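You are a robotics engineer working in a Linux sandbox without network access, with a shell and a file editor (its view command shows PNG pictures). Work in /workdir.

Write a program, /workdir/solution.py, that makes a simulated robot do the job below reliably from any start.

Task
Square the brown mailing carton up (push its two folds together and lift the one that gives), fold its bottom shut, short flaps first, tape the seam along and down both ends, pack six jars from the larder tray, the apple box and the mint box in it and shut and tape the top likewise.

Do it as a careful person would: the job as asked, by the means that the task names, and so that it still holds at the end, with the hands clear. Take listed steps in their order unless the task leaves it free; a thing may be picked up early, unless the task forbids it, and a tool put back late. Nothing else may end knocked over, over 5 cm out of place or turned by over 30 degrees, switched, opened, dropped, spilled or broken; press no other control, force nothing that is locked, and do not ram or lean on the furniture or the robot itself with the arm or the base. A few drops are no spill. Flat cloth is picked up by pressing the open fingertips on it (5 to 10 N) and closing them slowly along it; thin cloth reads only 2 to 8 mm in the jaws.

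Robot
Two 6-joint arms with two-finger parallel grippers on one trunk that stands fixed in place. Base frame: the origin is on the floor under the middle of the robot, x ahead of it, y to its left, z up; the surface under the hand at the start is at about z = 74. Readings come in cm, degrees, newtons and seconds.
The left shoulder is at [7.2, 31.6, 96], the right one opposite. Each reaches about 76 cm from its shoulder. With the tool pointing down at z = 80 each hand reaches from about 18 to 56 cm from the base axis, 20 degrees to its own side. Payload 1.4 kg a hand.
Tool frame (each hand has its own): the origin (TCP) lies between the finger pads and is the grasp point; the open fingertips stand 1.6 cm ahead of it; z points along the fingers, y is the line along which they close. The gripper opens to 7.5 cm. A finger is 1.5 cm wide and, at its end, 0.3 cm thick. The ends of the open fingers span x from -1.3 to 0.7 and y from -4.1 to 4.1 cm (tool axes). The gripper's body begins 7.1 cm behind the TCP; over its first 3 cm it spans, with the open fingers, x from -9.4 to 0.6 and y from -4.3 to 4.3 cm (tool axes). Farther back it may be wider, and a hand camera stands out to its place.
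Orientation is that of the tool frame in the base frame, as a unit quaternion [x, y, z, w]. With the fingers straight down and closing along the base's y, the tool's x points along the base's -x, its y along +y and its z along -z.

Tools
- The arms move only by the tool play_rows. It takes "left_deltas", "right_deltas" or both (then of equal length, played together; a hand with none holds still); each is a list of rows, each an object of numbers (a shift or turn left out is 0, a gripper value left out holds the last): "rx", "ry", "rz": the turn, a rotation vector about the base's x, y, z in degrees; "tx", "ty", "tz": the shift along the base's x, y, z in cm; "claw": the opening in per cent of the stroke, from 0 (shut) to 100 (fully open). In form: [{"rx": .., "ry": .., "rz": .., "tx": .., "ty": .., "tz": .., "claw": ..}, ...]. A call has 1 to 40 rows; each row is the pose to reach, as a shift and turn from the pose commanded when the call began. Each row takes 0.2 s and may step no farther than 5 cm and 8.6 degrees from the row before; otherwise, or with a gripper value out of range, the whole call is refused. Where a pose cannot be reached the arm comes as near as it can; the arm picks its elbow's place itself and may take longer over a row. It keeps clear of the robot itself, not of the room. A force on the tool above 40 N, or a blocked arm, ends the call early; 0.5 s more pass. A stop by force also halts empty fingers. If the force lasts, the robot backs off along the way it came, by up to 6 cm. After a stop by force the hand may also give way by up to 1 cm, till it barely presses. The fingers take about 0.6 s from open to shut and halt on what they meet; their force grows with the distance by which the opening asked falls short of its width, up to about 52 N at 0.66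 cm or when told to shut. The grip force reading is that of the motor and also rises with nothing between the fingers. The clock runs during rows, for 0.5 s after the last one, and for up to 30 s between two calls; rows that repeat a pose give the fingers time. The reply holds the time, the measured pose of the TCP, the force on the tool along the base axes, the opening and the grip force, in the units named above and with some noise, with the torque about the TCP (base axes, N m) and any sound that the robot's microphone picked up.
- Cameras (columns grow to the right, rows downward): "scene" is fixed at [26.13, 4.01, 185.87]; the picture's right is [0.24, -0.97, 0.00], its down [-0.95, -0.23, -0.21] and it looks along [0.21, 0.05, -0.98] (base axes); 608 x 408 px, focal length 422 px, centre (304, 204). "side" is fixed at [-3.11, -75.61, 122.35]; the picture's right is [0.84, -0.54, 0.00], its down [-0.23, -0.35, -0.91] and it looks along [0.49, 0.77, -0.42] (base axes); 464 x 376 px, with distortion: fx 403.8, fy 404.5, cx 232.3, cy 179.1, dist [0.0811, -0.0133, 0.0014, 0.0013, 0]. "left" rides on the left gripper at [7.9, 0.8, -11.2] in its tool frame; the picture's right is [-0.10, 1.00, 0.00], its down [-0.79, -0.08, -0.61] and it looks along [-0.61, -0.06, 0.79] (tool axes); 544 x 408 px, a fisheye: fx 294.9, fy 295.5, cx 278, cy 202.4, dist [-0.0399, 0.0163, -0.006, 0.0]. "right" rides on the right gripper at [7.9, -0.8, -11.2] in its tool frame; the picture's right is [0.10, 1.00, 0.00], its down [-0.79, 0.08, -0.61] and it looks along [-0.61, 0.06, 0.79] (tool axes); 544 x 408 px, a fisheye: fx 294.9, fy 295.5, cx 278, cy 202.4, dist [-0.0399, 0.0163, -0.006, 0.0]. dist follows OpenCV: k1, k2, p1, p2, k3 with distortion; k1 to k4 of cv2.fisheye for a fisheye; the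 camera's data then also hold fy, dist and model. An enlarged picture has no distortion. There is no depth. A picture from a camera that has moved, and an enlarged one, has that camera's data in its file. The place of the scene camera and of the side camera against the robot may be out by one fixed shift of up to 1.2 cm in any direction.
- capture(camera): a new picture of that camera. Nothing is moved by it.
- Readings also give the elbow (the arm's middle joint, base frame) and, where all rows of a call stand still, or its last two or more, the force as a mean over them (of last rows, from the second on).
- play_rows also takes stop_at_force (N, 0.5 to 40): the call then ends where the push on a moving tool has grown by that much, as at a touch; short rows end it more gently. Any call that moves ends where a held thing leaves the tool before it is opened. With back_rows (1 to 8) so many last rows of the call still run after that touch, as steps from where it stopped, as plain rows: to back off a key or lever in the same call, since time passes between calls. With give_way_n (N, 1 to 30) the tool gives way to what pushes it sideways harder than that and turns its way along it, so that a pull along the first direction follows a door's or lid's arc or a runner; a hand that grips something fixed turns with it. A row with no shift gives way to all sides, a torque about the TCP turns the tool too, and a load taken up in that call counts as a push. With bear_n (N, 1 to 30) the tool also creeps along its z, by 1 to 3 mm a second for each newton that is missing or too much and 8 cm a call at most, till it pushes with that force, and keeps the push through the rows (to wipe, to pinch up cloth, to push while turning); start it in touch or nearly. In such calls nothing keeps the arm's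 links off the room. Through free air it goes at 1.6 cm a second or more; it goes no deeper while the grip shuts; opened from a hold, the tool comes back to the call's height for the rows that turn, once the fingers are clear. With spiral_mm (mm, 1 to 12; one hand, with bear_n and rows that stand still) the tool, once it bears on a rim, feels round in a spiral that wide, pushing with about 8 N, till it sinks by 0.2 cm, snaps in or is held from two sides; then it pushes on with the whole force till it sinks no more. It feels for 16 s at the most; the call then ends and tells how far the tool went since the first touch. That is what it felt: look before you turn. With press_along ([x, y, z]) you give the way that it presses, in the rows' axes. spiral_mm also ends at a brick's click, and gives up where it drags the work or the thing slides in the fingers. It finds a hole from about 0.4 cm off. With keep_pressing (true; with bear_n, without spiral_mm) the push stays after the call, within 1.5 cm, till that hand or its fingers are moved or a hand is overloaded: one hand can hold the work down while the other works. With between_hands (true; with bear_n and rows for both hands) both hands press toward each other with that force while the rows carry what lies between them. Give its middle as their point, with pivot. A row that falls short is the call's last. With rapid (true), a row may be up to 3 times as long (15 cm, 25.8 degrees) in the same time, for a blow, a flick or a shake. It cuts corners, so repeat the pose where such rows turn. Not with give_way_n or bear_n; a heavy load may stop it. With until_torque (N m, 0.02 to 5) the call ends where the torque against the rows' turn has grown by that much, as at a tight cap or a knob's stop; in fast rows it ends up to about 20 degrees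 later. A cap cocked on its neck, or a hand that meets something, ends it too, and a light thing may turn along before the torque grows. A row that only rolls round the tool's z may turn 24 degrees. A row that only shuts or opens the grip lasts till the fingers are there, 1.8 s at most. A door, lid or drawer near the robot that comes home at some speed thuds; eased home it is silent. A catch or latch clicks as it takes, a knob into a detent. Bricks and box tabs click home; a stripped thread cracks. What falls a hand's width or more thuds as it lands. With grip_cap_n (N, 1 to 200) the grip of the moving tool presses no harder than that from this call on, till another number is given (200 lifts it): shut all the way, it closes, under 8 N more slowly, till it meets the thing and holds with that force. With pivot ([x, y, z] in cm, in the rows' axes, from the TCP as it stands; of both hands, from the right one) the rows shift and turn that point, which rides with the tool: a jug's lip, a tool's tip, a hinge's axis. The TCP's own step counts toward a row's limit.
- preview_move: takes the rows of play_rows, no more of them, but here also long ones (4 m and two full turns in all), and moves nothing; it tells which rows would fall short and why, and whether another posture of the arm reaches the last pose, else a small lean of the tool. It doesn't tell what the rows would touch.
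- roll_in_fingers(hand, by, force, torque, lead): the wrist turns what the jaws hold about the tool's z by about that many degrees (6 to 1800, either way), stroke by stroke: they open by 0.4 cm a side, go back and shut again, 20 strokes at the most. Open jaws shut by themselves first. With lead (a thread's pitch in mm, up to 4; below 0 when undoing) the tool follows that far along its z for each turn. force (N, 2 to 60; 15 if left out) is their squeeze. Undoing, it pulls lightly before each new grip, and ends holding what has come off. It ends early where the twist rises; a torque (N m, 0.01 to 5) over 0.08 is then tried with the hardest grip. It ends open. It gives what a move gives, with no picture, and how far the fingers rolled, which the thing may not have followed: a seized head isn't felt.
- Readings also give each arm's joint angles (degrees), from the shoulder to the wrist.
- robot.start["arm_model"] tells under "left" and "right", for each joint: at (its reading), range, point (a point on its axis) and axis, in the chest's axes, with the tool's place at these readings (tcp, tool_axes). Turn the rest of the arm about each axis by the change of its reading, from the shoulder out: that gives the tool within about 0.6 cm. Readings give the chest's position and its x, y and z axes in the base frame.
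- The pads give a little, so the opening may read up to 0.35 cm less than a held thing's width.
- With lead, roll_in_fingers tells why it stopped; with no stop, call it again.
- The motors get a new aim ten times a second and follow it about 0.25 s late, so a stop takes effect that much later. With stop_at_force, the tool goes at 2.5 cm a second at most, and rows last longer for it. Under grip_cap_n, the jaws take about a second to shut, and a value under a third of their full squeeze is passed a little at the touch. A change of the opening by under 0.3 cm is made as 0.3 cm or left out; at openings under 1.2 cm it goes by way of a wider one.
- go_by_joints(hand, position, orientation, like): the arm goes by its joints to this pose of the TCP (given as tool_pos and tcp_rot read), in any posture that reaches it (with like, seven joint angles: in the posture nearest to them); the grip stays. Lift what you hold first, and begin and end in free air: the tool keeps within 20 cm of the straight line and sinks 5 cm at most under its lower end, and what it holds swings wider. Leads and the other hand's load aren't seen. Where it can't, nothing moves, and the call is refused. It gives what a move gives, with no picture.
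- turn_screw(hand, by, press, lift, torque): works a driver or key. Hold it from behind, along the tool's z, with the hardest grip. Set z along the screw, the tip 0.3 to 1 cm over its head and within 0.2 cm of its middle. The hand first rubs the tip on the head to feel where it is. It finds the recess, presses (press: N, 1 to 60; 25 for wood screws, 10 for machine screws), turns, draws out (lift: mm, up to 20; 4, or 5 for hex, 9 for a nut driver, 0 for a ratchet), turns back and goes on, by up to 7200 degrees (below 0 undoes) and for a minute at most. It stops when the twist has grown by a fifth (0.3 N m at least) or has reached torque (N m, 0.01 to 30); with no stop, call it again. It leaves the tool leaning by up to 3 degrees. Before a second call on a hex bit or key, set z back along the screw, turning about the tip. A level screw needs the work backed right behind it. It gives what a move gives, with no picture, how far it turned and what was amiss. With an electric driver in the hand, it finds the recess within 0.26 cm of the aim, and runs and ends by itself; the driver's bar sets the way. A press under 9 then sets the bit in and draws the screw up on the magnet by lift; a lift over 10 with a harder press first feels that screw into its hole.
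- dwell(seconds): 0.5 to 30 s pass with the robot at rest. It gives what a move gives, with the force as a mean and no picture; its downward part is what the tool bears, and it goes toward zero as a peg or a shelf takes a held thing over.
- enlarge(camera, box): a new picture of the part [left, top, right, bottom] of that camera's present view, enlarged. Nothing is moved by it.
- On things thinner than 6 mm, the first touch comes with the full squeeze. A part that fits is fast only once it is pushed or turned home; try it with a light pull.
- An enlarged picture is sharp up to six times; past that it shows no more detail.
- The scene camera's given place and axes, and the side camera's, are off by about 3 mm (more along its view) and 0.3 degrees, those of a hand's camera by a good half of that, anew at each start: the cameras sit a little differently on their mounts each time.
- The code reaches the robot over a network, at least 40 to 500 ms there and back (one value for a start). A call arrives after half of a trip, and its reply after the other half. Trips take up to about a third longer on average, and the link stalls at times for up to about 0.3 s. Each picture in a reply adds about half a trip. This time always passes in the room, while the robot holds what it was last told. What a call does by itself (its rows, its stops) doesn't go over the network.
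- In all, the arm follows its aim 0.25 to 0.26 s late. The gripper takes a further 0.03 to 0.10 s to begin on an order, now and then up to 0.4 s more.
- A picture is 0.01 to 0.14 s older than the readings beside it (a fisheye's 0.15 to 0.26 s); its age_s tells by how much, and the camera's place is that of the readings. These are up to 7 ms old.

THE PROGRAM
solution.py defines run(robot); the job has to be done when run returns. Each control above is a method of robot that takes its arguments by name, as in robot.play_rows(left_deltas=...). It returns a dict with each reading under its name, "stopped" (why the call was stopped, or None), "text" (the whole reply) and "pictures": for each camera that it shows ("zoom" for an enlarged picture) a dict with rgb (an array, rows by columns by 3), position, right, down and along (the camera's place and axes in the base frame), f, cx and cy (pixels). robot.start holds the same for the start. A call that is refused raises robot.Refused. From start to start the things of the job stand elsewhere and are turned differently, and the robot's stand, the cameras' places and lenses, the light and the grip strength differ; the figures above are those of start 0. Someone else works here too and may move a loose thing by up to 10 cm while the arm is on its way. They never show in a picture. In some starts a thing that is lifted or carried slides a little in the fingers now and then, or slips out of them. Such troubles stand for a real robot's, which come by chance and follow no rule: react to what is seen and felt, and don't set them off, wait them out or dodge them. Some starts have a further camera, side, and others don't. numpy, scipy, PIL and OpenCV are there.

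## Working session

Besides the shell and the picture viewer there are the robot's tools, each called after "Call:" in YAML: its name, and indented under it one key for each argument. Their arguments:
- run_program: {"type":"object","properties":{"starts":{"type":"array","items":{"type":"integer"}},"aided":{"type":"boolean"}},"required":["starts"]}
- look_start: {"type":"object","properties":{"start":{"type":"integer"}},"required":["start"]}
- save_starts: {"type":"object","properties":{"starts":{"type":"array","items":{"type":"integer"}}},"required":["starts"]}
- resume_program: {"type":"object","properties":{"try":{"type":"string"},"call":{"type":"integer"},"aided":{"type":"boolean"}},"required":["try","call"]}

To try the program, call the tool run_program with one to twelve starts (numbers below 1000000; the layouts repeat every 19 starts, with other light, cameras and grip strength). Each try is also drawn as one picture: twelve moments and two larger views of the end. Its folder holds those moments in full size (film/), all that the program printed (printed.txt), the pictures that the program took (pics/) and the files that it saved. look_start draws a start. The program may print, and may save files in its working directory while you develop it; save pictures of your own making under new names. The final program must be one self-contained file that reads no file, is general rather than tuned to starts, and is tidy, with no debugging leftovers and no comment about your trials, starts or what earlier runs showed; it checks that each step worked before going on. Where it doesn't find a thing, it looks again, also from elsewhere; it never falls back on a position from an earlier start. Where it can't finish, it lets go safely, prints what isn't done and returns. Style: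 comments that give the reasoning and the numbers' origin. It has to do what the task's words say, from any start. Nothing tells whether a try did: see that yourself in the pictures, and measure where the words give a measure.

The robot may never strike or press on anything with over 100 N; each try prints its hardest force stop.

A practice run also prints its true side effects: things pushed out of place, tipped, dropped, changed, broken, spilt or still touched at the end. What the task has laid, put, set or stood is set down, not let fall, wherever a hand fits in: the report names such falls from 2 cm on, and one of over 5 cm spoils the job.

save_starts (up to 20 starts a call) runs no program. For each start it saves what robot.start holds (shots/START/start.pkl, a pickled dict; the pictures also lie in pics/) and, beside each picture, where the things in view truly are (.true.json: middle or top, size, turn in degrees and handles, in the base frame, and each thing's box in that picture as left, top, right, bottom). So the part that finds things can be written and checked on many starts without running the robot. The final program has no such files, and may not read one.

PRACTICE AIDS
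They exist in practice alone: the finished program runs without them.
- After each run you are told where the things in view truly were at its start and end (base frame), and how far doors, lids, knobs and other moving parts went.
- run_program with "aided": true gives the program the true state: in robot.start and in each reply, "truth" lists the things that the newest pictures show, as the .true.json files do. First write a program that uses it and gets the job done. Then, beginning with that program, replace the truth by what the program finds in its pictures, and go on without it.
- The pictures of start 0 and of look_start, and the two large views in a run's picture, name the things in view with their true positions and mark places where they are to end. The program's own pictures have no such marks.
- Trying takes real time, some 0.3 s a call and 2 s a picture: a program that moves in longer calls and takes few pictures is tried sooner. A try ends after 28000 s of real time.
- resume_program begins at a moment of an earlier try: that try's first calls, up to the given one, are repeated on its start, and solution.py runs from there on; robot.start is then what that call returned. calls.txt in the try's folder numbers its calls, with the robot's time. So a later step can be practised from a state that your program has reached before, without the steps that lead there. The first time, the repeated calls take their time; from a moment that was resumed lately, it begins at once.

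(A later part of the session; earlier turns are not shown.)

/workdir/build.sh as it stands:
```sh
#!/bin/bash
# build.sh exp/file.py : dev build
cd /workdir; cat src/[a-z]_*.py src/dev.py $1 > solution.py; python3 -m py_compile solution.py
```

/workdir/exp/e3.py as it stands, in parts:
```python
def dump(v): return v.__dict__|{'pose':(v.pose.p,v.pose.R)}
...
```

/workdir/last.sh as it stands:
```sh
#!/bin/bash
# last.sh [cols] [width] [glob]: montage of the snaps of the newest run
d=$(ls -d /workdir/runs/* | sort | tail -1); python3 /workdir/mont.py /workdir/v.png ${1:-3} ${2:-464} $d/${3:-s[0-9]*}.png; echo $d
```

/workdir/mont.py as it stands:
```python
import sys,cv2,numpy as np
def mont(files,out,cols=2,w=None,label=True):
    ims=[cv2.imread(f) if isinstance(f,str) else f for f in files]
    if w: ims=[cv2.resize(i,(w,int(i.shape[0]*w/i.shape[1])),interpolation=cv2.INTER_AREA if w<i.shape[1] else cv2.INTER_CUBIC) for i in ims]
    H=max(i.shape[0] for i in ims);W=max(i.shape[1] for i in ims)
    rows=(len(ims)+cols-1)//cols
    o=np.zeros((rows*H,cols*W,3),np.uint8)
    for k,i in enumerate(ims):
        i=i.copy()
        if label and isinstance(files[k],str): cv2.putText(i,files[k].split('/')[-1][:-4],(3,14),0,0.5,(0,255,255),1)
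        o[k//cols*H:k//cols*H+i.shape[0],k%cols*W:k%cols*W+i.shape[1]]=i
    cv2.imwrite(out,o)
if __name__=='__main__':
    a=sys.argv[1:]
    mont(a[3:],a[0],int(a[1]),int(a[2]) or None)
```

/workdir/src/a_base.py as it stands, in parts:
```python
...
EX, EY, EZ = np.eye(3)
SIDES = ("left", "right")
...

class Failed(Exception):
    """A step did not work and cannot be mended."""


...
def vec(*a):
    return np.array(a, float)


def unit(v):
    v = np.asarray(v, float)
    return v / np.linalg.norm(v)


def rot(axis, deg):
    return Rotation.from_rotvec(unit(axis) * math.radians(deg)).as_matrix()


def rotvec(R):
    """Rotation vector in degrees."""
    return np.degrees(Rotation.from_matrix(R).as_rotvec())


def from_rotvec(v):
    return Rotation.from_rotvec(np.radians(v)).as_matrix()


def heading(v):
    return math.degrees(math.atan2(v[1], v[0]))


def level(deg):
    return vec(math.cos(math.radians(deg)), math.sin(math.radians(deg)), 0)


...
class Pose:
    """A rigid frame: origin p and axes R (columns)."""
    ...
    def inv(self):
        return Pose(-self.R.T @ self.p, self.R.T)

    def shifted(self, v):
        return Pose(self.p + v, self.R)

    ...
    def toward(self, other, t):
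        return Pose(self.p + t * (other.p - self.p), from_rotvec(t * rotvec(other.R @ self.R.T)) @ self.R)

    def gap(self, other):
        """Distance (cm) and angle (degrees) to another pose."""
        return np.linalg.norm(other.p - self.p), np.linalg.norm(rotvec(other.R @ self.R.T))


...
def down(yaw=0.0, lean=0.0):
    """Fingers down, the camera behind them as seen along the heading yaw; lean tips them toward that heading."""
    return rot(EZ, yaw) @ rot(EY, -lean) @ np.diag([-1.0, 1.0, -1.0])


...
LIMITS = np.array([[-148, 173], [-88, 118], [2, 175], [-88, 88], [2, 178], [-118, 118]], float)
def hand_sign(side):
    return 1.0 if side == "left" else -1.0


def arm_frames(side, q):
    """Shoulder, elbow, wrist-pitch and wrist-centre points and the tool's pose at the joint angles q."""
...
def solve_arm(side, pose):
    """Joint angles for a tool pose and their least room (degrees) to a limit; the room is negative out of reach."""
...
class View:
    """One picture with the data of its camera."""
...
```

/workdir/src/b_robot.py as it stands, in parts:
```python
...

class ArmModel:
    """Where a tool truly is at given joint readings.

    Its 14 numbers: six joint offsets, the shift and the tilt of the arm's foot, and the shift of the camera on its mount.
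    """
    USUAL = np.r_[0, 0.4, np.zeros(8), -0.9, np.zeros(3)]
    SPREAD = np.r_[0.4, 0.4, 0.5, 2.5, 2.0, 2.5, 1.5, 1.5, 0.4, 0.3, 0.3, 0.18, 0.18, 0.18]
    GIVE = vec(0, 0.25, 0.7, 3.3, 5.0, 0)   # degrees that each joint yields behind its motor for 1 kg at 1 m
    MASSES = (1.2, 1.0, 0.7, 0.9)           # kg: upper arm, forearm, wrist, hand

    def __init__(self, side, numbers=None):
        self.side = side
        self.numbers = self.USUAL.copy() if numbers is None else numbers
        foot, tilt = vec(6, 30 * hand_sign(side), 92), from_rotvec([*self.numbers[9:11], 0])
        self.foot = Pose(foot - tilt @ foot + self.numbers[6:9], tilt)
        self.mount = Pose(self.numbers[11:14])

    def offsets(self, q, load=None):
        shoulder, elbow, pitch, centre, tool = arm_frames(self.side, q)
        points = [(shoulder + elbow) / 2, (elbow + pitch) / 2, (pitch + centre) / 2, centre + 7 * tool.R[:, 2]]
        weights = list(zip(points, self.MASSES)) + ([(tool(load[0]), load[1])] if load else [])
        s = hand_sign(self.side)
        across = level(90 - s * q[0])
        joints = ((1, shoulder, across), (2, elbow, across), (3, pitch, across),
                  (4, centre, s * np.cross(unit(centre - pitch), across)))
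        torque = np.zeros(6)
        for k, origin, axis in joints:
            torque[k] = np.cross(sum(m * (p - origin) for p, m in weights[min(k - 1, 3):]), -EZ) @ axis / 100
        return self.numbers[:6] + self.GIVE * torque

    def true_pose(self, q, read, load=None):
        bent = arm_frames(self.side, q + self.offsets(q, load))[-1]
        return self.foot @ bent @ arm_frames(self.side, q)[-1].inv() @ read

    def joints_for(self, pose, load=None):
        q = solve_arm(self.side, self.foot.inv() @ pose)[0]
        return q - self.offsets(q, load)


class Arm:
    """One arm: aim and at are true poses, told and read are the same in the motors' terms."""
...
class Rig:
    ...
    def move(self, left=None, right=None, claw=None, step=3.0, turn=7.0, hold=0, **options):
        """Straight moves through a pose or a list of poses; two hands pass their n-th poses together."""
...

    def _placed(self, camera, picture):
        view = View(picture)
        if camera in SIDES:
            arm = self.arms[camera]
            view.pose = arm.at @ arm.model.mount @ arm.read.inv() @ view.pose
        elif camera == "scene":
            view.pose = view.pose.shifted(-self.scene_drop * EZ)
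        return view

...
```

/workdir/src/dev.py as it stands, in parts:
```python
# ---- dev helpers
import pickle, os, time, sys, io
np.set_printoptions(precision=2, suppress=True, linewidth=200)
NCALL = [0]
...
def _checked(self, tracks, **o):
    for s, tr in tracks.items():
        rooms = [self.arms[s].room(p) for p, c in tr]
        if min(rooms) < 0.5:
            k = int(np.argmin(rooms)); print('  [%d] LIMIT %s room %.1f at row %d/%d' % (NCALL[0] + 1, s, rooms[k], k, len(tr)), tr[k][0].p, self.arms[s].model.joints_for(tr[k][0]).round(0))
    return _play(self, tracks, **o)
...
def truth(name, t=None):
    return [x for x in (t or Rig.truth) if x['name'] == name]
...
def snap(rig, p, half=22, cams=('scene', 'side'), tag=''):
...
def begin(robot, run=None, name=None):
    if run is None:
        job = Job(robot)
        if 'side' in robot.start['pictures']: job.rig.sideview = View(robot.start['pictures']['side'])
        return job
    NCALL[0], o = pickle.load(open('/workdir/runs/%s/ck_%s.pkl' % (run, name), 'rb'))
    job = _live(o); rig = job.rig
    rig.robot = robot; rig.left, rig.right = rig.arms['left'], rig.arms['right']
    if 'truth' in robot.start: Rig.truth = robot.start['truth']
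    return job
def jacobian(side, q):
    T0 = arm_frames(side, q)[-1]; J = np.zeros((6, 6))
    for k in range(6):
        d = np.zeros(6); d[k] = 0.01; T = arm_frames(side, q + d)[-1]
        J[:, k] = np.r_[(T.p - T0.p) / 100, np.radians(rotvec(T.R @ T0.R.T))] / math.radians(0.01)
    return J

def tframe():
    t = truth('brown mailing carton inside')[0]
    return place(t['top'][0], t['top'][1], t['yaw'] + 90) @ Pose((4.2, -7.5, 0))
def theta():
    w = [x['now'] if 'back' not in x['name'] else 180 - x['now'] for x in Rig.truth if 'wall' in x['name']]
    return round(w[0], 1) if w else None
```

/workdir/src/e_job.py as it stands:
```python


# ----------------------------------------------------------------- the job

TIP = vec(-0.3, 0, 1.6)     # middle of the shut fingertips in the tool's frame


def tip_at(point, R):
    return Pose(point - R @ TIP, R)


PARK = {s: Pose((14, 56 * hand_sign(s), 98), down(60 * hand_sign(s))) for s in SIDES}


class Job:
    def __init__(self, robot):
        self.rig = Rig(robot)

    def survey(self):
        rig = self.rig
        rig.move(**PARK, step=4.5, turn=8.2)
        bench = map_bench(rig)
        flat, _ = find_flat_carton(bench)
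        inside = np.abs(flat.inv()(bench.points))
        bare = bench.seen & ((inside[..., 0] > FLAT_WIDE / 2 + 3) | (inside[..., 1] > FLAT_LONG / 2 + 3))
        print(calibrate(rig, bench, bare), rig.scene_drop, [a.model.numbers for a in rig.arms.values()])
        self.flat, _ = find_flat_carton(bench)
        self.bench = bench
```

```bash
cd /workdir && cat > exp/e7.py <<'EOF'
def run(robot):
    job=begin(robot,'006_start2','a'); rig=job.rig
    off=job.flat.p-tframe().p
    h=18.5; log=[]
    def hands(F,ll,lz,rl,rz,gap,up=0):
        RL,RR=rot(EX,-ll)@down(0,0),rot(EX,rl)@down(0,0)
        return F@Pose(vec(0,h+gap,lz)-RL@vec(-0.3,3.75,1.6),RL),F@Pose(vec(0,-h-gap,rz+up)-RR@vec(-0.3,-3.75,1.6),RR)
    for ll,lz,rl,rz in ((14,0.3,14,0.85),(14,0.15,14,0.65)):
        F=tframe().shifted(off); print('trial',ll,lz,rl,rz,F.p,heading(F.R[:,0]))
        L,R=hands(F,ll,lz,rl,rz,1.0)
        rig.move(left=L.shifted(9*EZ),right=R.shifted(9*EZ),claw=100)
        rig.move(left=L,right=R,step=1.5)
        G=dict(zip(SIDES,hands(F,ll,lz,rl,rz,0))); rig.move(**G,step=0.4)
        snap(rig,F(0,0,5),cams=('side','left','right'))
        C={s:G[s] for s in SIDES}; y=F.R[:,1]
        for d,up in ((1.0,0),(2.5,0),(3,1),(3,2),(4,2),(5,2),(6,2),(7,2),(8,2),(9,2)):
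            for it in range(2):
                for s,a in rig.arms.items():
                    want=G[s].shifted(EZ*up*(s=='right')); e=want.p-a.at.p; e-=y*(e@y)
                    p=C[s].p+0.8*e; p+=y*((want.p-p)@y-hand_sign(s)*d)
                    C[s]=Pose(p,from_rotvec(0.8*rotvec(want.R@a.at.R.T))@C[s].R)
                st=rig.move(**C,step=0.3,turn=2)
                if st: break
                for s,a in rig.arms.items(): log.append((s,solve_arm(s,a.told)[0],a.q,a.force))
            o=[]
            for s,a in rig.arms.items():
                t=F.inv()@a.at; o.append('%s tip %s lean %.0f F %s'%(s[0],t(vec(-0.3,3.75*hand_sign(s),1.6)).round(2),math.degrees(math.asin(t.R[1,2])),(F.R.T@a.force).round(0)))
            c=truth('brown mailing carton')
            print(d,up,*o,theta(),c[0]['foot_top_z'] if c else '')
            if st or theta()>4 or abs(rig.right.force@y)>31: break
        snap(rig,F(0,0,5),cams=('side',))
        pickle.dump(log,open('log.pkl','wb'))
        if theta()>4: break
        rig.move(**G,step=0.6); rig.move(left=L,right=R); rig.move(left=L.shifted(9*EZ),right=R.shifted(9*EZ))
EOF
./build.sh exp/e7.py
```

```text
(no output)
```

Call:
resume_program:
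  try: "006_start2"
  call: 34
  aided: true

```text
start 2: the program ran to its end; ended at 149 s after 60 calls; force stops 0; side effects: none; picture: runs/010_start2/film.png
truly, at the start (base frame, cm): brown mailing carton middle [42.4, 0.3, 74.2], turned -110.0 degrees; jar middle [57.4, 30.7, 77.7], turned -90.0 degrees; brown mailing carton inside top [38.4, 1.7, 81.8], turned -110.0 degrees; jar middle [57.4, 22.3, 77.7], turned -81.0 degrees; jar middle [49.5, 30.7, 77.7], turned -81.0 degrees; jar middle [49.5, 22.3, 77.7], turned -99.0 degrees; jar middle [41.6, 30.7, 77.7], turned -99.0 degrees; jar middle [41.6, 22.3, 77.7], turned -90.0 degrees; apple box middle [43.8, -51.8, 77.6], turned -102.0 degrees; mint box middle [56.1, -49.3, 77.6], turned -58.0 degrees; brown mailing carton back bottom flap middle [29.1, -10.8, 75.1], turned to 0.0 degrees (shut 90.0, open 0.0); brown mailing carton back wall middle [37.1, -13.8, 75.1], turned to 178.0 degrees (shut 90.0, open 0.0); brown mailing carton right bottom flap middle [28.2, -14.2, 74.4], turned to -0.0 degrees (shut 90.0, open 0.0); brown mailing carton right wall middle [35.9, -17.1, 74.4], turned to 2.0 degrees (shut 90.0, open 0.0); brown mailing carton back top flap middle [45.2, -16.8, 75.1], turned to 0.0 degrees (shut 90.0, open 0.0); brown mailing carton right top flap middle [43.6, -19.9, 74.4], turned to -0.0 degrees (shut 90.0, open 0.0)
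truly, at the end (base frame, cm): brown mailing carton middle [43.3, 2.7, 74.2], turned -110.0 degrees; jar middle [57.4, 30.7, 77.7], turned -90.0 degrees; brown mailing carton inside top [39.4, 4.1, 81.8], turned -110.0 degrees; jar middle [57.4, 22.3, 77.7], turned -81.0 degrees; jar middle [49.5, 30.7, 77.7], turned -81.0 degrees; jar middle [49.5, 22.3, 77.7], turned -99.0 degrees; jar middle [41.6, 30.7, 77.7], turned -99.0 degrees; jar middle [41.6, 22.3, 77.7], turned -90.0 degrees; apple box middle [43.8, -51.8, 77.6], turned -102.0 degrees; mint box middle [56.1, -49.3, 77.6], turned -58.0 degrees; brown mailing carton left wall middle [44.5, 6.0, 74.8], turned to 2.0 degrees (shut 90.0, open 0.0); brown mailing carton right wall middle [37.0, -14.7, 74.4], turned to 2.0 degrees (shut 90.0, open 0.0); brown mailing carton back wall middle [38.2, -11.4, 75.1], turned to 178.0 degrees (shut 90.0, open 0.0); brown mailing carton left bottom flap middle [36.8, 8.8, 74.8], turned to 0.0 degrees (shut 90.0, open 0.0); brown mailing carton left top flap middle [52.3, 3.2, 74.8], turned to 0.0 degrees (shut 90.0, open 0.0); brown mailing carton right bottom flap middle [29.3, -11.9, 74.4], turned to -0.0 degrees (shut 90.0, open 0.0)
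truly, parts that move: brown mailing carton back bottom flap turns from 90 (shut) to 0 (open) degrees: 0 at the start, 0 to 0 on the way, 0 at the end; brown mailing carton back wall turns from 90 (shut) to 0 (open) degrees: 178 at the start, 178 to 178 on the way, 178 at the end; brown mailing carton right bottom flap turns from 90 (shut) to 0 (open) degrees: -0 at the start, -0 to -0 on the way, -0 at the end; brown mailing carton right wall turns from 90 (shut) to 0 (open) degrees: 2 at the start, 2 to 2 on the way, 2 at the end; brown mailing carton back top flap turns from 90 (shut) to 0 (open) degrees: 0 at the start, 0 to 0 on the way, 0 at the end; brown mailing carton right top flap turns from 90 (shut) to 0 (open) degrees: -0 at the start, -0 to -0 on the way, -0 at the end; brown mailing carton left wall turns from 90 (shut) to 0 (open) degrees: 2 at the start, 2 to 2.1 on the way, 2 at the end; brown mailing carton left bottom flap turns from 90 (shut) to 0 (open) degrees: 0 at the start, 0 to 0 on the way, 0 at the end
 lean -14 F [ 3.  5. 12.] r tip [  0.08 -17.44   2.73] lean 14 F [ 0. -5. -2.] 2.0 [74.0, 75.5]
4 2 l tip [-0.11 16.7   0.34] lean -13 F [-3.  8. 13.] r tip [ -0.07 -17.31   2.71] lean 13 F [ 2. -7. -2.] 2.0 [74.0, 75.3]
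5 2 l tip [-0.13 16.61  0.31] lean -13 F [ 1.  9. 17.] r tip [ -0.14 -17.22   2.66] lean 13 F [  2. -10.  -1.] 2.0 [74.0, 75.3]
6 2 l tip [-0.14 16.48  0.27] lean -13 F [-3. 13. 16.] r tip [ -0.13 -17.1    2.71] lean 13 F [  1. -13.   0.] 2.0 [74.0, 75.3]
7 2 l tip [-0.14 16.4   0.25] lean -13 F [-4. 15. 20.] r tip [ -0.13 -16.99   2.6 ] lean 13 F [  1. -17.  -2.] 2.1 [74.0, 75.3]
8 2 l tip [-0.13 16.27  0.23] lean -13 F [ 1. 18. 23.] r tip [ -0.17 -16.88   2.64] lean 13 F [  1. -19.   0.] 2.1 [74.0, 75.3]
9 2 l tip [-0.12 16.12  0.23] lean -13 F [ 1. 21. 24.] r tip [ -0.16 -16.77   2.48] lean 13 F [  1. -21.  -1.] 2.1 [74.0, 75.2]
[61] T : C [42.6, 1.1, 74.6] yaw -111 tilt 2; backW=178; leftB=0; leftT=0; leftW=2; rightB=-0; rightW=2
trial 14 0.15 14 0.65 [41.32 -4.21 74.  ] -19.999999999999996
[70] T : C [43.3, 2.6, 74.2] yaw -110 tilt 0; backW=178; leftB=0; leftW=2; rightB=-0; rightT=-0; rightW=2
1.0 0 l tip [ 0.06 18.21  0.16] lean -13 F [-3.  2. -0.] r tip [ -0.11 -18.29   0.58] lean 13 F [ 0. -1. -1.] 2.0 [74.1, 74.5]
2.5 0 l tip [-0.02 17.98  0.14] lean -12 F [-2.  7.  0.] r tip [ -0.32 -18.19   0.46] lean 13 F [ 1. -5.  1.] 2.0 [74.0, 74.5]
3 1 l tip [ 0.03 17.95  0.06] lean -13 F [3. 7. 0.] r tip [  0.   -18.08   1.6 ] lean 13 F [ 1. -6. -2.] 2.0 [74.0, 74.9]
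3 2 l tip [ 0.06 17.95  0.13] lean -14 F [1. 7. 0.] r tip [  0.11 -18.03   2.6 ] lean 14 F [ 2. -7. -0.] 2.0 [74.1, 75.6]
4 2 l tip [ 0.05 17.72  0.12] lean -13 F [ 1. 10.  1.] r tip [ -0.14 -18.04   2.57] lean 13 F [ 2. -8. -1.] 2.0 [74.1, 75.6]
5 2 l tip [ 0.03 17.64  0.05] lean -13 F [ 1. 13. -1.] r tip [ -0.23 -17.89   2.46] lean 13 F [  2. -11.  -0.] 2.0 [74.0, 75.5]
6 2 l tip [ 0.07 17.5   0.02] lean -12 F [-2. 17. -1.] r tip [ -0.07 -17.86   2.46] lean 13 F [  2. -15.  -0.] 2.0 [74.0, 75.5]
7 2 l tip [ 0.03 17.39  0.05] lean -13 F [ 3. 18.  1.] r tip [ -0.19 -17.83   2.38] lean 13 F [  1. -18.  -0.] 2.0 [74.0, 75.4]
8 2 l tip [ 0.03 17.24 -0.02] lean -13 F [-2. 22.  1.] r tip [ -0.13 -17.7    2.31] lean 12 F [ -0. -23.  -0.] 2.0 [74.0, 75.4]
9 2 l tip [ 0.14 17.03  0.02] lean -13 F [ 4. 28.  3.] r tip [ -0.1  -17.64   2.33] lean 13 F [ -0. -25.   0.] 2.1 [74.0, 75.4]
[91] T : C [43.3, 2.5, 74.7] yaw -111 tilt 3; backW=178; leftB=0; leftT=0; leftW=2; rightB=-0; rightW=2
```

```bash
cd /workdir && head -12 runs/010*/printed.txt; ./last.sh 4 480
```

```text
trial 14 0.3 14 0.85 [40.42 -6.51 74.  ] -19.999999999999996
[40] T : C [42.4, 0.3, 74.2] yaw -110 tilt 0; backW=178; leftB=0; leftW=2; rightB=-0; rightT=-0; rightW=2
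1.0 0 l tip [-0.02 18.1   0.36] lean -13 F [3. 1. 4.] r tip [ -0.1  -18.28   0.77] lean 13 F [ 1. -0. -2.] 2.0 [74.0, 74.3]
2.5 0 l tip [-0.06 16.79  0.39] lean -14 F [4. 2. 8.] r tip [ -0.18 -17.64   0.82] lean 13 F [ 1. -4.  0.] 2.0 [74.0, 74.3]
3 1 l tip [-0.1  16.77  0.39] lean -13 F [-3.  5.  9.] r tip [ -0.03 -17.51   1.76] lean 14 F [ 1. -5. -2.] 2.0 [74.0, 74.9]
3 2 l tip [-0.1  16.8   0.42] lean -14 F [ 3.  5. 12.] r tip [  0.08 -17.44   2.73] lean 14 F [ 0. -5. -2.] 2.0 [74.0, 75.5]
4 2 l tip [-0.11 16.7   0.34] lean -13 F [-3.  8. 13.] r tip [ -0.07 -17.31   2.71] lean 13 F [ 2. -7. -2.] 2.0 [74.0, 75.3]
5 2 l tip [-0.13 16.61  0.31] lean -13 F [ 1.  9. 17.] r tip [ -0.14 -17.22   2.66] lean 13 F [  2. -10.  -1.] 2.0 [74.0, 75.3]
6 2 l tip [-0.14 16.48  0.27] lean -13 F [-3. 13. 16.] r tip [ -0.13 -17.1    2.71] lean 13 F [  1. -13.   0.] 2.0 [74.0, 75.3]
7 2 l tip [-0.14 16.4   0.25] lean -13 F [-4. 15. 20.] r tip [ -0.13 -16.99   2.6 ] lean 13 F [  1. -17.  -2.] 2.1 [74.0, 75.3]
8 2 l tip [-0.13 16.27  0.23] lean -13 F [ 1. 18. 23.] r tip [ -0.17 -16.88   2.64] lean 13 F [  1. -19.   0.] 2.1 [74.0, 75.3]
9 2 l tip [-0.12 16.12  0.23] lean -13 F [ 1. 21. 24.] r tip [ -0.16 -16.77   2.48] lean 13 F [  1. -21.  -1.] 2.1 [74.0, 75.2]
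/workdir/runs/010_start2
```

View /workdir/v.png

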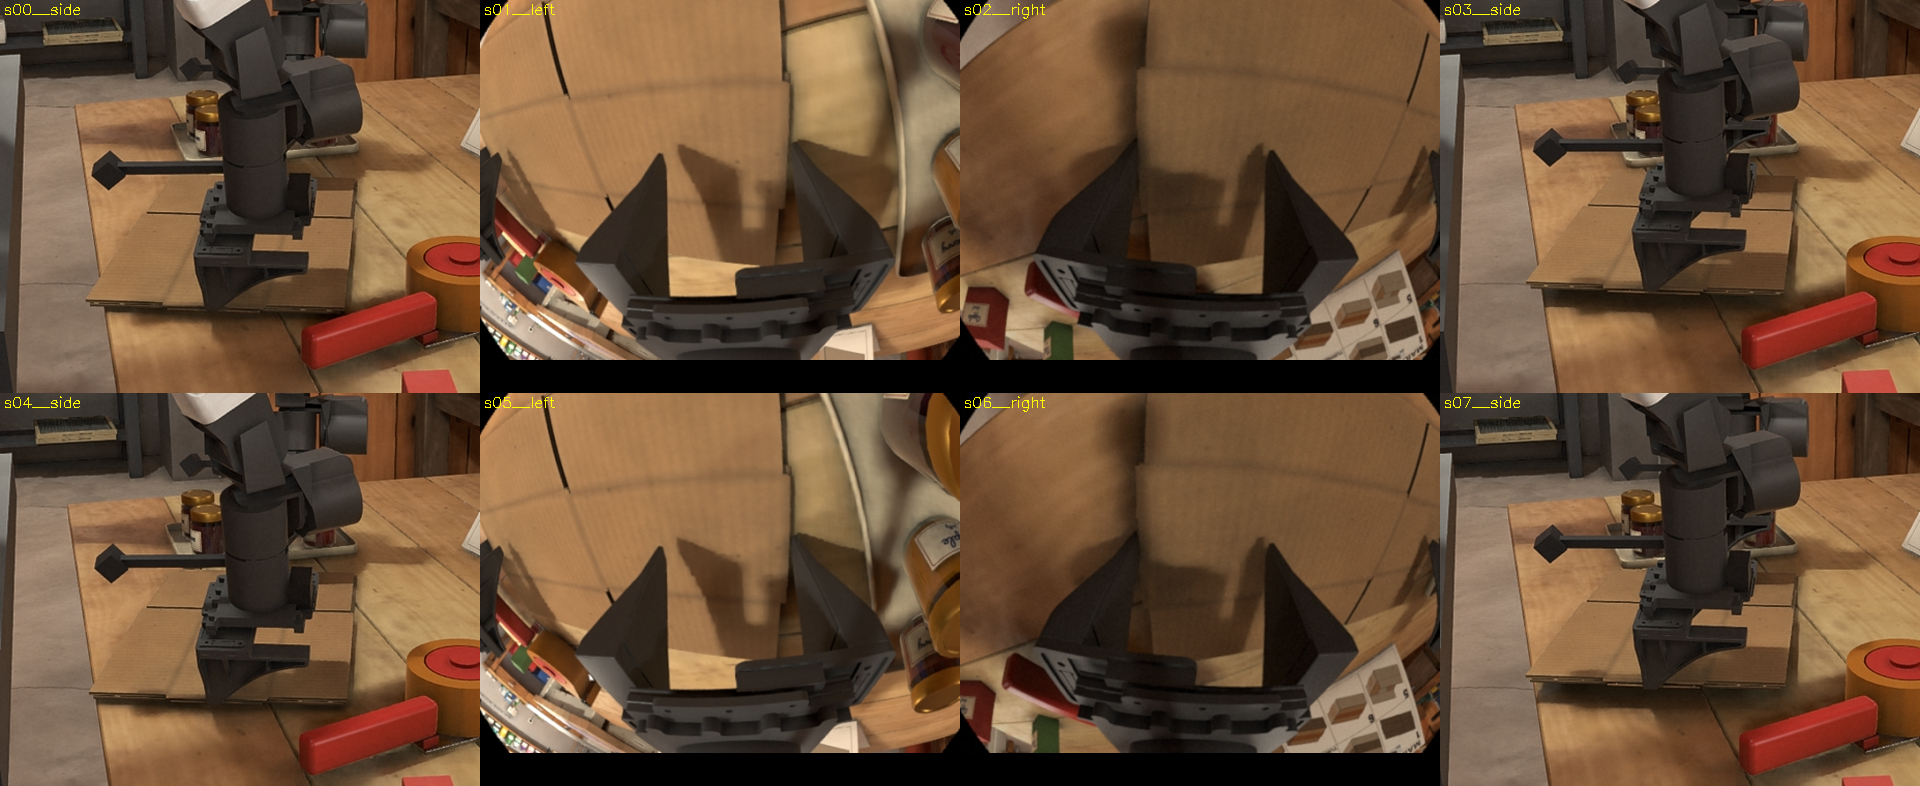

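```bash
cd /workdir && cat > k.py <<'EOF'
exec(open('off.py').read())
exec(open('src/dev.py').read().split('def jacobian')[1].split('def tframe')[0].join(['def jacobian','']))
log=pickle.load(open('runs/010_start2/log.pkl','rb'))
for s,qt,q,F in log[::3]:
    J=jacobian(s,q); d=np.radians(qt-q)
    tau=J[:3].T@(-F)
    print(s[0],(qt-q).round(1),'tau',tau.round(1),F)
A=np.array([np.radians(qt-q) for s,qt,q,F in log]); T=np.array([jacobian(s,q)[:3].T@(-F) for s,qt,q,F in log])
print('k',(A*T).sum(0)/(A*A).sum(0))
EOF
python3 k.py; grep -n "" runs/010_start2/calls.txt | sed -n 50,52p | cut -c1-600
```

```text
l [ 0.2  0.4 -0.4  0.  -1.2  0.4] tau [ 1.1  1.8  1.  -0.  -0.2  0.1] [1.5 2.  4. ]
r [ 0.1 -0.2  0.1 -1.1 -1.9  0.4] tau [ 0.4 -0.3  0.2  0.2 -0.3  0. ] [ 1.2 -0.9 -1.7]
l [ 0.2  0.5 -0.2 -0.9 -2.1  0.5] tau [ 1.3  4.1  2.7  0.5  0.  -0. ] [4.1 0.7 8.1]
r [ 0.5 -0.3 -0.  -3.5 -4.1  1.6] tau [ 1.6 -0.9 -1.2 -0.5 -1.   0.3] [-1.2 -6.  -1.9]
l [ 0.3  0.5  0.3 -2.2 -3.6  0.5] tau [ 1.6  4.2  1.5 -0.9 -0.   0.1] [-0.4  4.4 10.9]
r [ 0.3 -0.1 -0.2 -3.1 -4.5  1.4] tau [ 1.1 -0.8 -1.2 -0.5 -0.7  0.2] [-1.5 -4.3 -1.6]
l [ 0.6  0.8  0.3 -3.4 -5.7  1. ] tau [ 3.3  4.9  1.4 -1.4 -0.6  0.2] [-0.2  8.7 13.3]
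r [ 0.6 -0.2 -0.2 -6.1 -8.   3.2] tau [ 2.6 -0.9 -2.5 -1.5 -1.5  0.5] [ -4.5 -10.7   0.5]
l [ 1.1  1.   0.4 -5.3 -9.9  2.6] tau [ 6.1  9.   4.5 -0.4 -1.2  0.4] [ 7.1 11.6 20.6]
r [  0.6  -0.5  -0.   -8.2 -10.7   3.9] tau [ 3.2 -0.9 -2.3 -1.3 -1.8  0.5] [ -3.5 -12.5   0. ]
l [  1.2   1.1   0.5  -6.8 -13.    3.1] tau [ 6.2  7.5  2.3 -1.9 -1.3  0.4] [ 1.8 15.3 19.9]
r [  1.   -0.3  -0.7 -11.  -14.1   5.4] tau [ 5.  -2.3 -5.  -2.8 -2.9  0.9] [ -8.  -20.5  -1.1]
l [  1.9   1.3   0.3  -8.6 -16.7   4.3] tau [10.6  9.6  3.9 -1.4 -2.7  0.8] [ 8.5 22.4 23.5]
r [  0.9  -0.4  -0.5 -13.6 -17.2   6. ] tau [ 5.2 -2.  -4.2 -2.3 -3.   0.9] [ -6.  -20.5  -1.2]
l [ 0.1 -0.2  0.4 -0.4 -1.9  0.5] tau [ 0.6 -0.8 -1.1 -0.7 -0.3  0.1] [-2.2  2.7 -0.5]
r [ 0.3 -0.2  0.1 -4.  -4.   1.9] tau [ 1.  -1.3 -2.2 -1.1 -0.7  0.3] [-3.6 -5.1 -1.5]
l [ 0.6 -0.2  0.2 -0.4 -6.3  2.1] tau [ 3.7 -0.5 -1.  -0.7 -1.4  0.4] [0.4 9.1 0.2]
r [ 0.3 -0.4  0.2 -5.1 -5.4  2. ] tau [ 1.7 -0.9 -1.2 -0.5 -1.   0.3] [-1.  -6.3 -1.6]
l [ 0.5 -0.2  0.2 -0.1 -6.9  1.9] tau [ 3.3  0.2  0.3  0.2 -1.2  0.3] [3.5 6.5 0. ]
r [ 0.4 -0.1 -0.1 -6.4 -7.3  2.9] tau [ 2.7 -1.1 -3.2 -1.9 -1.5  0.5] [ -5.6 -11.8   1. ]
l [  1.1  -0.1   0.2  -0.6 -10.2   3.8] tau [ 5.8 -1.2 -1.3 -0.7 -2.2  0.6] [ 2.4 13.4 -1.4]
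r [ 0.5 -0.4 -0.2 -8.4 -9.5  3.3] tau [ 3.  -0.9 -1.9 -1.  -1.6  0.5] [ -2.1 -11.3  -0.5]
l [  1.1  -0.1   0.1  -0.8 -13.8   4.3] tau [ 7.3 -0.9 -1.  -0.6 -2.7  0.7] [ 4.  16.4 -0.9]
r [  1.   -0.3  -0.3 -12.2 -12.8   5.1] tau [ 4.6 -1.4 -3.2 -1.8 -2.5  0.8] [ -3.7 -17.4  -0.3]
l [  1.9   0.2  -0.3  -1.2 -17.9   6.5] tau [11.   0.7  0.6  0.2 -3.9  1. ] [10.8 22.2  1.2]
r [  0.8  -0.7  -0.2 -14.7 -15.7   5.7] tau [ 5.2 -2.2 -5.2 -2.9 -2.9  1. ] [ -7.9 -21.1  -0.3]
l [  2.    0.3  -0.3  -1.3 -21.2   6.8] tau [12.5  1.6  1.3  0.5 -4.3  1.1] [13.1 24.5  2.6]
k [316.96 343.19 246.12  10.9   10.27   9.15]
50:50 81.0 s play_rows
51:51 82.9 s play_rows
52:52 84.1 s play_rows
```

```bash
cd /workdir && python3 - <<'EOF'
s=open('src/b_robot.py').read()
old=s[s.index('class ArmModel'):s.index('    def _placed')]
new='''class ArmModel:
    """Where a tool truly is at given joint readings.

    Its 14 numbers: six joint offsets, the shift and the tilt of the arm's foot, and the shift of the camera on its mount.
    """
    USUAL = np.r_[0, 0.4, np.zeros(8), -0.9, np.zeros(3)]
    SPREAD = np.r_[0.4, 0.4, 0.5, 2.5, 2.0, 2.5, 1.5, 1.5, 0.4, 0.3, 0.3, 0.18, 0.18, 0.18]
    SOFT = vec(0.19, 0.19, 0.22, 5.4, 5.6, 6.0)         # degrees that a motor lags its aim for each N m
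    GIVE = vec(0.04, 0.025, 0.07, 0.34, 0.51, 0.5)      # degrees that a joint yields behind its motor for each N m
    WEIGHTS = (11.8, 9.8, 6.9, 8.8)                     # N: upper arm, forearm, wrist, hand

    def __init__(self, side, numbers=None):
        self.side = side
        self.numbers = self.USUAL.copy() if numbers is None else numbers
        foot, tilt = vec(6, 30 * hand_sign(side), 92), from_rotvec([*self.numbers[9:11], 0])
        self.foot = Pose(foot - tilt @ foot + self.numbers[6:9], tilt)
        self.mount = Pose(self.numbers[11:14])

    def torques(self, q, forces=()):
        """Joint torques (N m) of the arm's own weight, and of outside forces given as (point on the tool, force)."""
        shoulder, elbow, pitch, centre, tool = arm_frames(self.side, q)
        s = hand_sign(self.side)
        across = level(90 - s * q[0])
        origins = np.array([vec(6, 30 * s, 0), shoulder, elbow, pitch, centre, centre])
        axes = np.array([-s * EZ, across, across, across, s * np.cross(unit(centre - pitch), across), -s * tool.R[:, 2]])

        def of(point, force):
            return np.sum(np.cross(point - origins, force) * axes, 1) / 100

        middles = [(shoulder + elbow) / 2, (elbow + pitch) / 2, (pitch + centre) / 2, centre + 7 * tool.R[:, 2]]
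        own = sum(of(p, -w * EZ) * (np.arange(6) <= k + 1) for k, (p, w) in enumerate(zip(middles, self.WEIGHTS)))
        return own, sum((of(tool(p), f) for p, f in forces), np.zeros(6))

    def true_pose(self, q, read, lag=0.0):
        """The motors' lag behind their aim tells the outside torques, and so how far the joints yield to them."""
        bent = q + self.numbers[:6] + self.GIVE * (self.torques(q)[0] - lag / self.SOFT)
        return self.foot @ arm_frames(self.side, bent)[-1] @ arm_frames(self.side, q)[-1].inv() @ read

    def joints_for(self, pose, forces=()):
        """The motors' aim that brings the tool to a true pose against outside forces."""
        q = solve_arm(self.side, self.foot.inv() @ pose)[0]
        own, outside = self.torques(q, forces)
        return q - self.numbers[:6] - self.GIVE * (own + outside) - self.SOFT * outside


class Arm:
    """One arm: aim and at are true poses, told and read are the same in the motors' terms.

    It bears a load (point on the tool, weight) and pushes with a force at its contact point.
    """

    def __init__(self, side, reply):
        self.side, self.model, self.told = side, ArmModel(side), None
        self.load, self.contact, self.push = (np.zeros(3), 0.0), TIP, np.zeros(3)
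        self.take(reply)
        self.aim, self.claw = self.at, 100.0

    def take(self, reply):
        s = self.side
        self.q = np.delete(np.array(reply[s + "_joint angles"], float), 2)
        self.read = Pose(reply[s + "_tool_pos"], Rotation.from_quat(reply[s + "_tcp_rot"]).as_matrix())
        self.told = self.told or self.read
        self.lag = solve_arm(s, self.told)[0] - solve_arm(s, self.read)[0]
        self.at = self.model.true_pose(self.q, self.read, self.lag)
        self.force = np.array(reply[s + "_ft_force"], float)
        self.gap = float(reply[s + "_finger_gap"])
        self.grip = float(reply[s + "_finger_force"])

    def refit(self, model):
        """Takes up a new model; the arm stays where it is."""
        self.model = model
        self.aim = self.at = model.true_pose(self.q, self.read, self.lag)

    def joints_for(self, pose, push):
        return self.model.joints_for(pose, [(self.load[0], -self.load[1] * EZ), (self.contact, -push)])

    def command(self, pose, push):
        return arm_frames(self.side, np.clip(self.joints_for(pose, push), LIMITS[:, 0] + 0.5, LIMITS[:, 1] - 0.5))[-1]

    def room(self, pose, push=np.zeros(3)):
        """Degrees to the nearest joint limit at this true pose."""
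        q = self.joints_for(pose, push)
        return min(solve_arm(self.side, self.model.foot.inv() @ pose)[1], np.min(q - LIMITS[:, 0]), np.min(LIMITS[:, 1] - q))


class Rig:
    """The robot, driven by true poses in the scene camera's frame."""

    def __init__(self, robot):
        self.robot = robot
        self.arms = {s: Arm(s, robot.start) for s in SIDES}
        self.left, self.right = self.arms["left"], self.arms["right"]
        self.scene_drop = 0.0
        self.scene = View(robot.start["pictures"]["scene"])

    def call(self, name, **args):
        reply = getattr(self.robot, name)(**args)
        if "left_tool_pos" in reply:
            for arm in self.arms.values():
                arm.told = None if reply["stopped"] else arm.told
                arm.take(reply)
        return reply

    def play(self, tracks, **options):
        """Plays equally long lists of (pose, claw, push), one a hand; tells why it stopped early, if it did."""
        sides = list(tracks)
        last = [self.arms[s].told for s in sides]
        rows = []
        for entries in zip(*tracks.values()):
            told = [self.arms[s].command(pose, push) for s, (pose, _, push) in zip(sides, entries)]
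            # Pushes and loads lengthen the motors' steps: split those that pass a row's limits.
            n = math.ceil(max(max(d / 4.9, a / 8.5, 0.01) for d, a in (p.gap(t) for p, t in zip(last, told))))
            rows += [([p.toward(t, (k + 1) / n) for p, t in zip(last, told)], entries) for k in range(n)]
            last = told
        for i in range(0, len(rows), 40):
            part, args = rows[i:i + 40], dict(options)
            for k, side in enumerate(sides):
                arm = self.arms[side]
                deltas = [np.r_[t[k].p - arm.told.p, rotvec(t[k].R @ arm.told.R.T), e[k][1]] for t, e in part]
                args[side + "_deltas"] = [dict(zip(("tx", "ty", "tz", "rx", "ry", "rz", "claw"), map(float, d))) for d in deltas]
                arm.told, (arm.aim, arm.claw, arm.push) = part[-1][0][k], part[-1][1][k]
            stopped = self.call("play_rows", **args)["stopped"]
            if stopped:
                for arm in self.arms.values():
                    arm.aim, arm.push = arm.at, np.zeros(3)
                return stopped
        return None

    def move(self, left=None, right=None, claw=None, push=None, step=3.0, turn=7.0, rows=1, hold=0, **options):
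        """Straight moves through a pose or a list of poses; two hands pass their n-th poses together.

        claw and push are one value or one for each side; a push grows over the first leg.
        """
        goals = {s: g if isinstance(g, list) else [g] for s, g in zip(SIDES, (left, right)) if g is not None}
        legs = max(len(g) for g in goals.values())
        claws, pushes = ({s: v.get(s) if isinstance(v, dict) else v for s in goals} for v in (claw, push))
        tracks = {s: [] for s in goals}
        last = {s: self.arms[s].aim for s in goals}
        for k in range(legs):
            nxt = {s: g[min(k, len(g) - 1)] for s, g in goals.items()}
            gaps = [last[s].gap(nxt[s]) for s in goals]
            n = max(rows, math.ceil(max(max(d / step, a / turn) for d, a in gaps)))
            for s in goals:
                arm = self.arms[s]
                c = arm.claw if claws[s] is None else claws[s]
                f = arm.push if pushes[s] is None else pushes[s] * np.ones(3)
                tracks[s] += [(last[s].toward(nxt[s], t), c, f + (arm.push - f) * (1 - t) * (k == 0))
                              for t in np.arange(1, n + 1) / n]
            last = nxt
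        for track in tracks.values():
            track += track[-1:] * hold
        return self.play(tracks, **options)

'''
s=s.replace(old,new)
open('src/b_robot.py','w').write(s)
s=open('src/e_job.py').read()
s=s.replace('''TIP = vec(-0.3, 0, 1.6)     # middle of the shut fingertips in the tool's frame


''','\n')
open('src/e_job.py','w').write(s)
s=open('src/a_base.py').read()
s=s.replace('''

class Failed''','''
TIP = vec(-0.3, 0, 1.6)     # middle of the shut fingertips in the tool's frame


class Failed''')
open('src/a_base.py','w').write(s)
s=open('src/dev.py').read()
s=s.replace("rooms = [self.arms[s].room(p) for p, c in tr]","rooms = [self.arms[s].room(p, f) for p, c, f in tr]").replace("self.arms[s].model.joints_for(tr[k][0])","self.arms[s].joints_for(tr[k][0], tr[k][2])")
s=s.replace("    if 'truth' in robot.start: Rig","    for a in rig.arms.values():\n        if not hasattr(a,'push'): a.load, a.contact, a.push, a.lag = (np.zeros(3), 0.0), TIP, np.zeros(3), np.zeros(6)\n    if 'truth' in robot.start: Rig")
s=s.replace("import pickle,","FLUSH=1\nimport pickle,")
open('src/dev.py','w').write(s)
EOF
cat > k.py <<'EOF'
exec(open('off.py').read())
exec(open('src/dev.py').read().split('def jacobian')[1].split('def tframe')[0].join(['def jacobian','']))
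for s in SIDES:
    q=vec(10,20,100,15,70,30); F=vec(3,5,7)
    print(jacobian(s,q)[:3].T@F, ArmModel(s).torques(q,[(np.zeros(3),F)]))
EOF
python3 k.py
cat > exp/e8.py <<'EOF'
def run(robot):
    job=begin(robot,'006_start2','a'); rig=job.rig
    off=job.flat.p-tframe().p
    h=18.5
    def geo(kind,lean,s):
        k=hand_sign(s)
        if kind=='x': return down(90*k,-lean),vec(0.65,0,1.6)
        return rot(EX,-k*lean)@down(0,0),vec(-0.3,3.75*k,1.6)
    for kl,ll,lz,kr,rl,rz in (('i',14,0.25,'i',14,0.75),('x',0,0.1,'x',0,0.1),('x',6,0.25,'x',6,0.8),('x',-4,0.1,'x',-4,0.3)):
        F=tframe().shifted(off); print('trial',kl,ll,lz,kr,rl,rz,F.p,heading(F.R[:,0]))
        g={'left':geo(kl,ll,'left'),'right':geo(kr,rl,'right')}; dz={s:0 for s in SIDES}
        def at(gap,zl,zr):
            return {s:F@Pose(vec(0,hand_sign(s)*(h+gap),z+dz[s])-g[s][0]@g[s][1],g[s][0]) for s,z in zip(SIDES,(zl,zr))}
        for s in SIDES: rig.arms[s].contact=g[s][1]
        rig.move(**at(1.2,10,10),claw={'left':100 if kl=='i' else 50,'right':100 if kr=='i' else 50})
        rig.move(**at(1.2,1,1),step=1.5); rig.move(**at(1.2,-0.8,-0.8),step=0.4)
        for s,a in rig.arms.items():
            dz[s]=(F.inv()@a.at)(a.contact)[2]; print(s,'table',round(dz[s],2),a.force)
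        rig.move(**at(1.2,1.2,1.5)); rig.move(**at(1.2,lz,rz),step=0.4); rig.move(**at(0,lz,rz),step=0.4)
        y=F.R[:,1]
        for f,up in ((0,0),(6,0),(6,2),(10,2),(14,2),(18,2),(22,2),(26,2),(30,2)):
            st=rig.move(**at(0,lz,rz+up),push={'left':-f*y,'right':f*y},step=0.5,rows=3,hold=1)
            o=[]
            for s,a in rig.arms.items():
                t=F.inv()@a.at; o.append('%s tip %s lean %.0f F %s'%(s[0],(t(a.contact)-dz[s]*EZ).round(2),math.degrees(math.asin(t.R[1,2])),(F.R.T@a.force).round(0)))
            c=truth('brown mailing carton')
            print(f,up,*o,theta(),c[0]['foot_top_z'] if c else '')
            if st or theta()>4: break
        rig.move(**at(0,lz,rz+up),push={'left':-6*y,'right':6*y},rows=4)
        rig.move(**at(0,lz,rz-0.1),step=0.5); print('lowered',theta())
        rig.move(**at(1.2,lz,rz),push=0,rows=4); print('released',theta())
        rig.move(**at(1.2,10,10))
EOF
./build.sh exp/e8.py
```

```text
Traceback (most recent call last):
  File "/workdir/k.py", line 1, in <module>
    exec(open('off.py').read())
    ~~~~^^^^^^^^^^^^^^^^^^^^^^^
  File "<string>", line 2, in <module>
  File "<string>", line 16, in <module>
NameError: name 'vec' is not defined
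```

Call:
resume_program:
  try: "006_start2"
  call: 34
  aided: true

```text
start 2: the program crashed; ended at 59 s after 0 calls; force stops 0; side effects: none; picture: runs/011_start2/film.png
truly, at the start (base frame, cm): brown mailing carton middle [42.4, 0.3, 74.2], turned -110.0 degrees; jar middle [57.4, 30.7, 77.7], turned -90.0 degrees; brown mailing carton inside top [38.4, 1.7, 81.8], turned -110.0 degrees; jar middle [57.4, 22.3, 77.7], turned -81.0 degrees; jar middle [49.5, 30.7, 77.7], turned -81.0 degrees; jar middle [49.5, 22.3, 77.7], turned -99.0 degrees; jar middle [41.6, 30.7, 77.7], turned -99.0 degrees; jar middle [41.6, 22.3, 77.7], turned -90.0 degrees; apple box middle [43.8, -51.8, 77.6], turned -102.0 degrees; mint box middle [56.1, -49.3, 77.6], turned -58.0 degrees; brown mailing carton back bottom flap middle [29.1, -10.8, 75.1], turned to 0.0 degrees (shut 90.0, open 0.0); brown mailing carton back wall middle [37.1, -13.8, 75.1], turned to 178.0 degrees (shut 90.0, open 0.0); brown mailing carton right bottom flap middle [28.2, -14.2, 74.4], turned to -0.0 degrees (shut 90.0, open 0.0); brown mailing carton right wall middle [35.9, -17.1, 74.4], turned to 2.0 degrees (shut 90.0, open 0.0); brown mailing carton back top flap middle [45.2, -16.8, 75.1], turned to 0.0 degrees (shut 90.0, open 0.0); brown mailing carton right top flap middle [43.6, -19.9, 74.4], turned to -0.0 degrees (shut 90.0, open 0.0)
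truly, at the end (base frame, cm): brown mailing carton middle [42.4, 0.3, 74.2], turned -110.0 degrees; jar middle [57.4, 30.7, 77.7], turned -90.0 degrees; brown mailing carton inside top [38.4, 1.7, 81.8], turned -110.0 degrees; jar middle [57.4, 22.3, 77.7], turned -81.0 degrees; jar middle [49.5, 30.7, 77.7], turned -81.0 degrees; jar middle [49.5, 22.3, 77.7], turned -99.0 degrees; jar middle [41.6, 30.7, 77.7], turned -99.0 degrees; jar middle [41.6, 22.3, 77.7], turned -90.0 degrees; apple box middle [43.8, -51.8, 77.6], turned -102.0 degrees; mint box middle [56.1, -49.3, 77.6], turned -58.0 degrees; brown mailing carton right wall middle [35.9, -17.1, 74.4], turned to 2.0 degrees (shut 90.0, open 0.0); brown mailing carton left wall middle [43.6, 3.6, 74.8], turned to 2.0 degrees (shut 90.0, open 0.0); brown mailing carton left bottom flap middle [35.9, 6.4, 74.8], turned to 0.0 degrees (shut 90.0, open 0.0); brown mailing carton right bottom flap middle [28.2, -14.2, 74.4], turned to -0.0 degrees (shut 90.0, open 0.0); brown mailing carton back wall middle [37.1, -13.8, 75.1], turned to 178.0 degrees (shut 90.0, open 0.0); brown mailing carton right top flap middle [43.6, -19.9, 74.4], turned to -0.0 degrees (shut 90.0, open 0.0)
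truly, parts that move: brown mailing carton back bottom flap turns from 90 (shut) to 0 (open) degrees: 0 at the start, 0 to 0 on the way, 0 at the end; brown mailing carton back wall turns from 90 (shut) to 0 (open) degrees: 178 at the start, 178 to 178 on the way, 178 at the end; brown mailing carton right bottom flap turns from 90 (shut) to 0 (open) degrees: -0 at the start, -0 to -0 on the way, -0 at the end; brown mailing carton right wall turns from 90 (shut) to 0 (open) degrees: 2 at the start, 2 to 2 on the way, 2 at the end; brown mailing carton back top flap turns from 90 (shut) to 0 (open) degrees: 0 at the start, 0 to 0 on the way, 0 at the end; brown mailing carton right top flap turns from 90 (shut) to 0 (open) degrees: -0 at the start, -0 to -0 on the way, -0 at the end; brown mailing carton left wall turns from 90 (shut) to 0 (open) degrees: 2 at the start, 2 to 2 on the way, 2 at the end; brown mailing carton left bottom flap turns from 90 (shut) to 0 (open) degrees: 0 at the start, 0 to 0 on the way, 0 at the end
Traceback (most recent call last):
  File "solution.py", line 16, in <module>
    TIP = vec(-0.3, 0, 1.6)     # middle of the shut fingertips in the tool's frame
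          ^^^
NameError: name 'vec' is not defined
```

```bash
cd /workdir && cat $(ls -d runs/* | tail -1)/printed.txt | grep -v LIMIT | head -40
```

```text
Traceback (most recent call last):
  File "solution.py", line 16, in <module>
    TIP = vec(-0.3, 0, 1.6)     # middle of the shut fingertips in the tool's frame
          ^^^
NameError: name 'vec' is not defined
```

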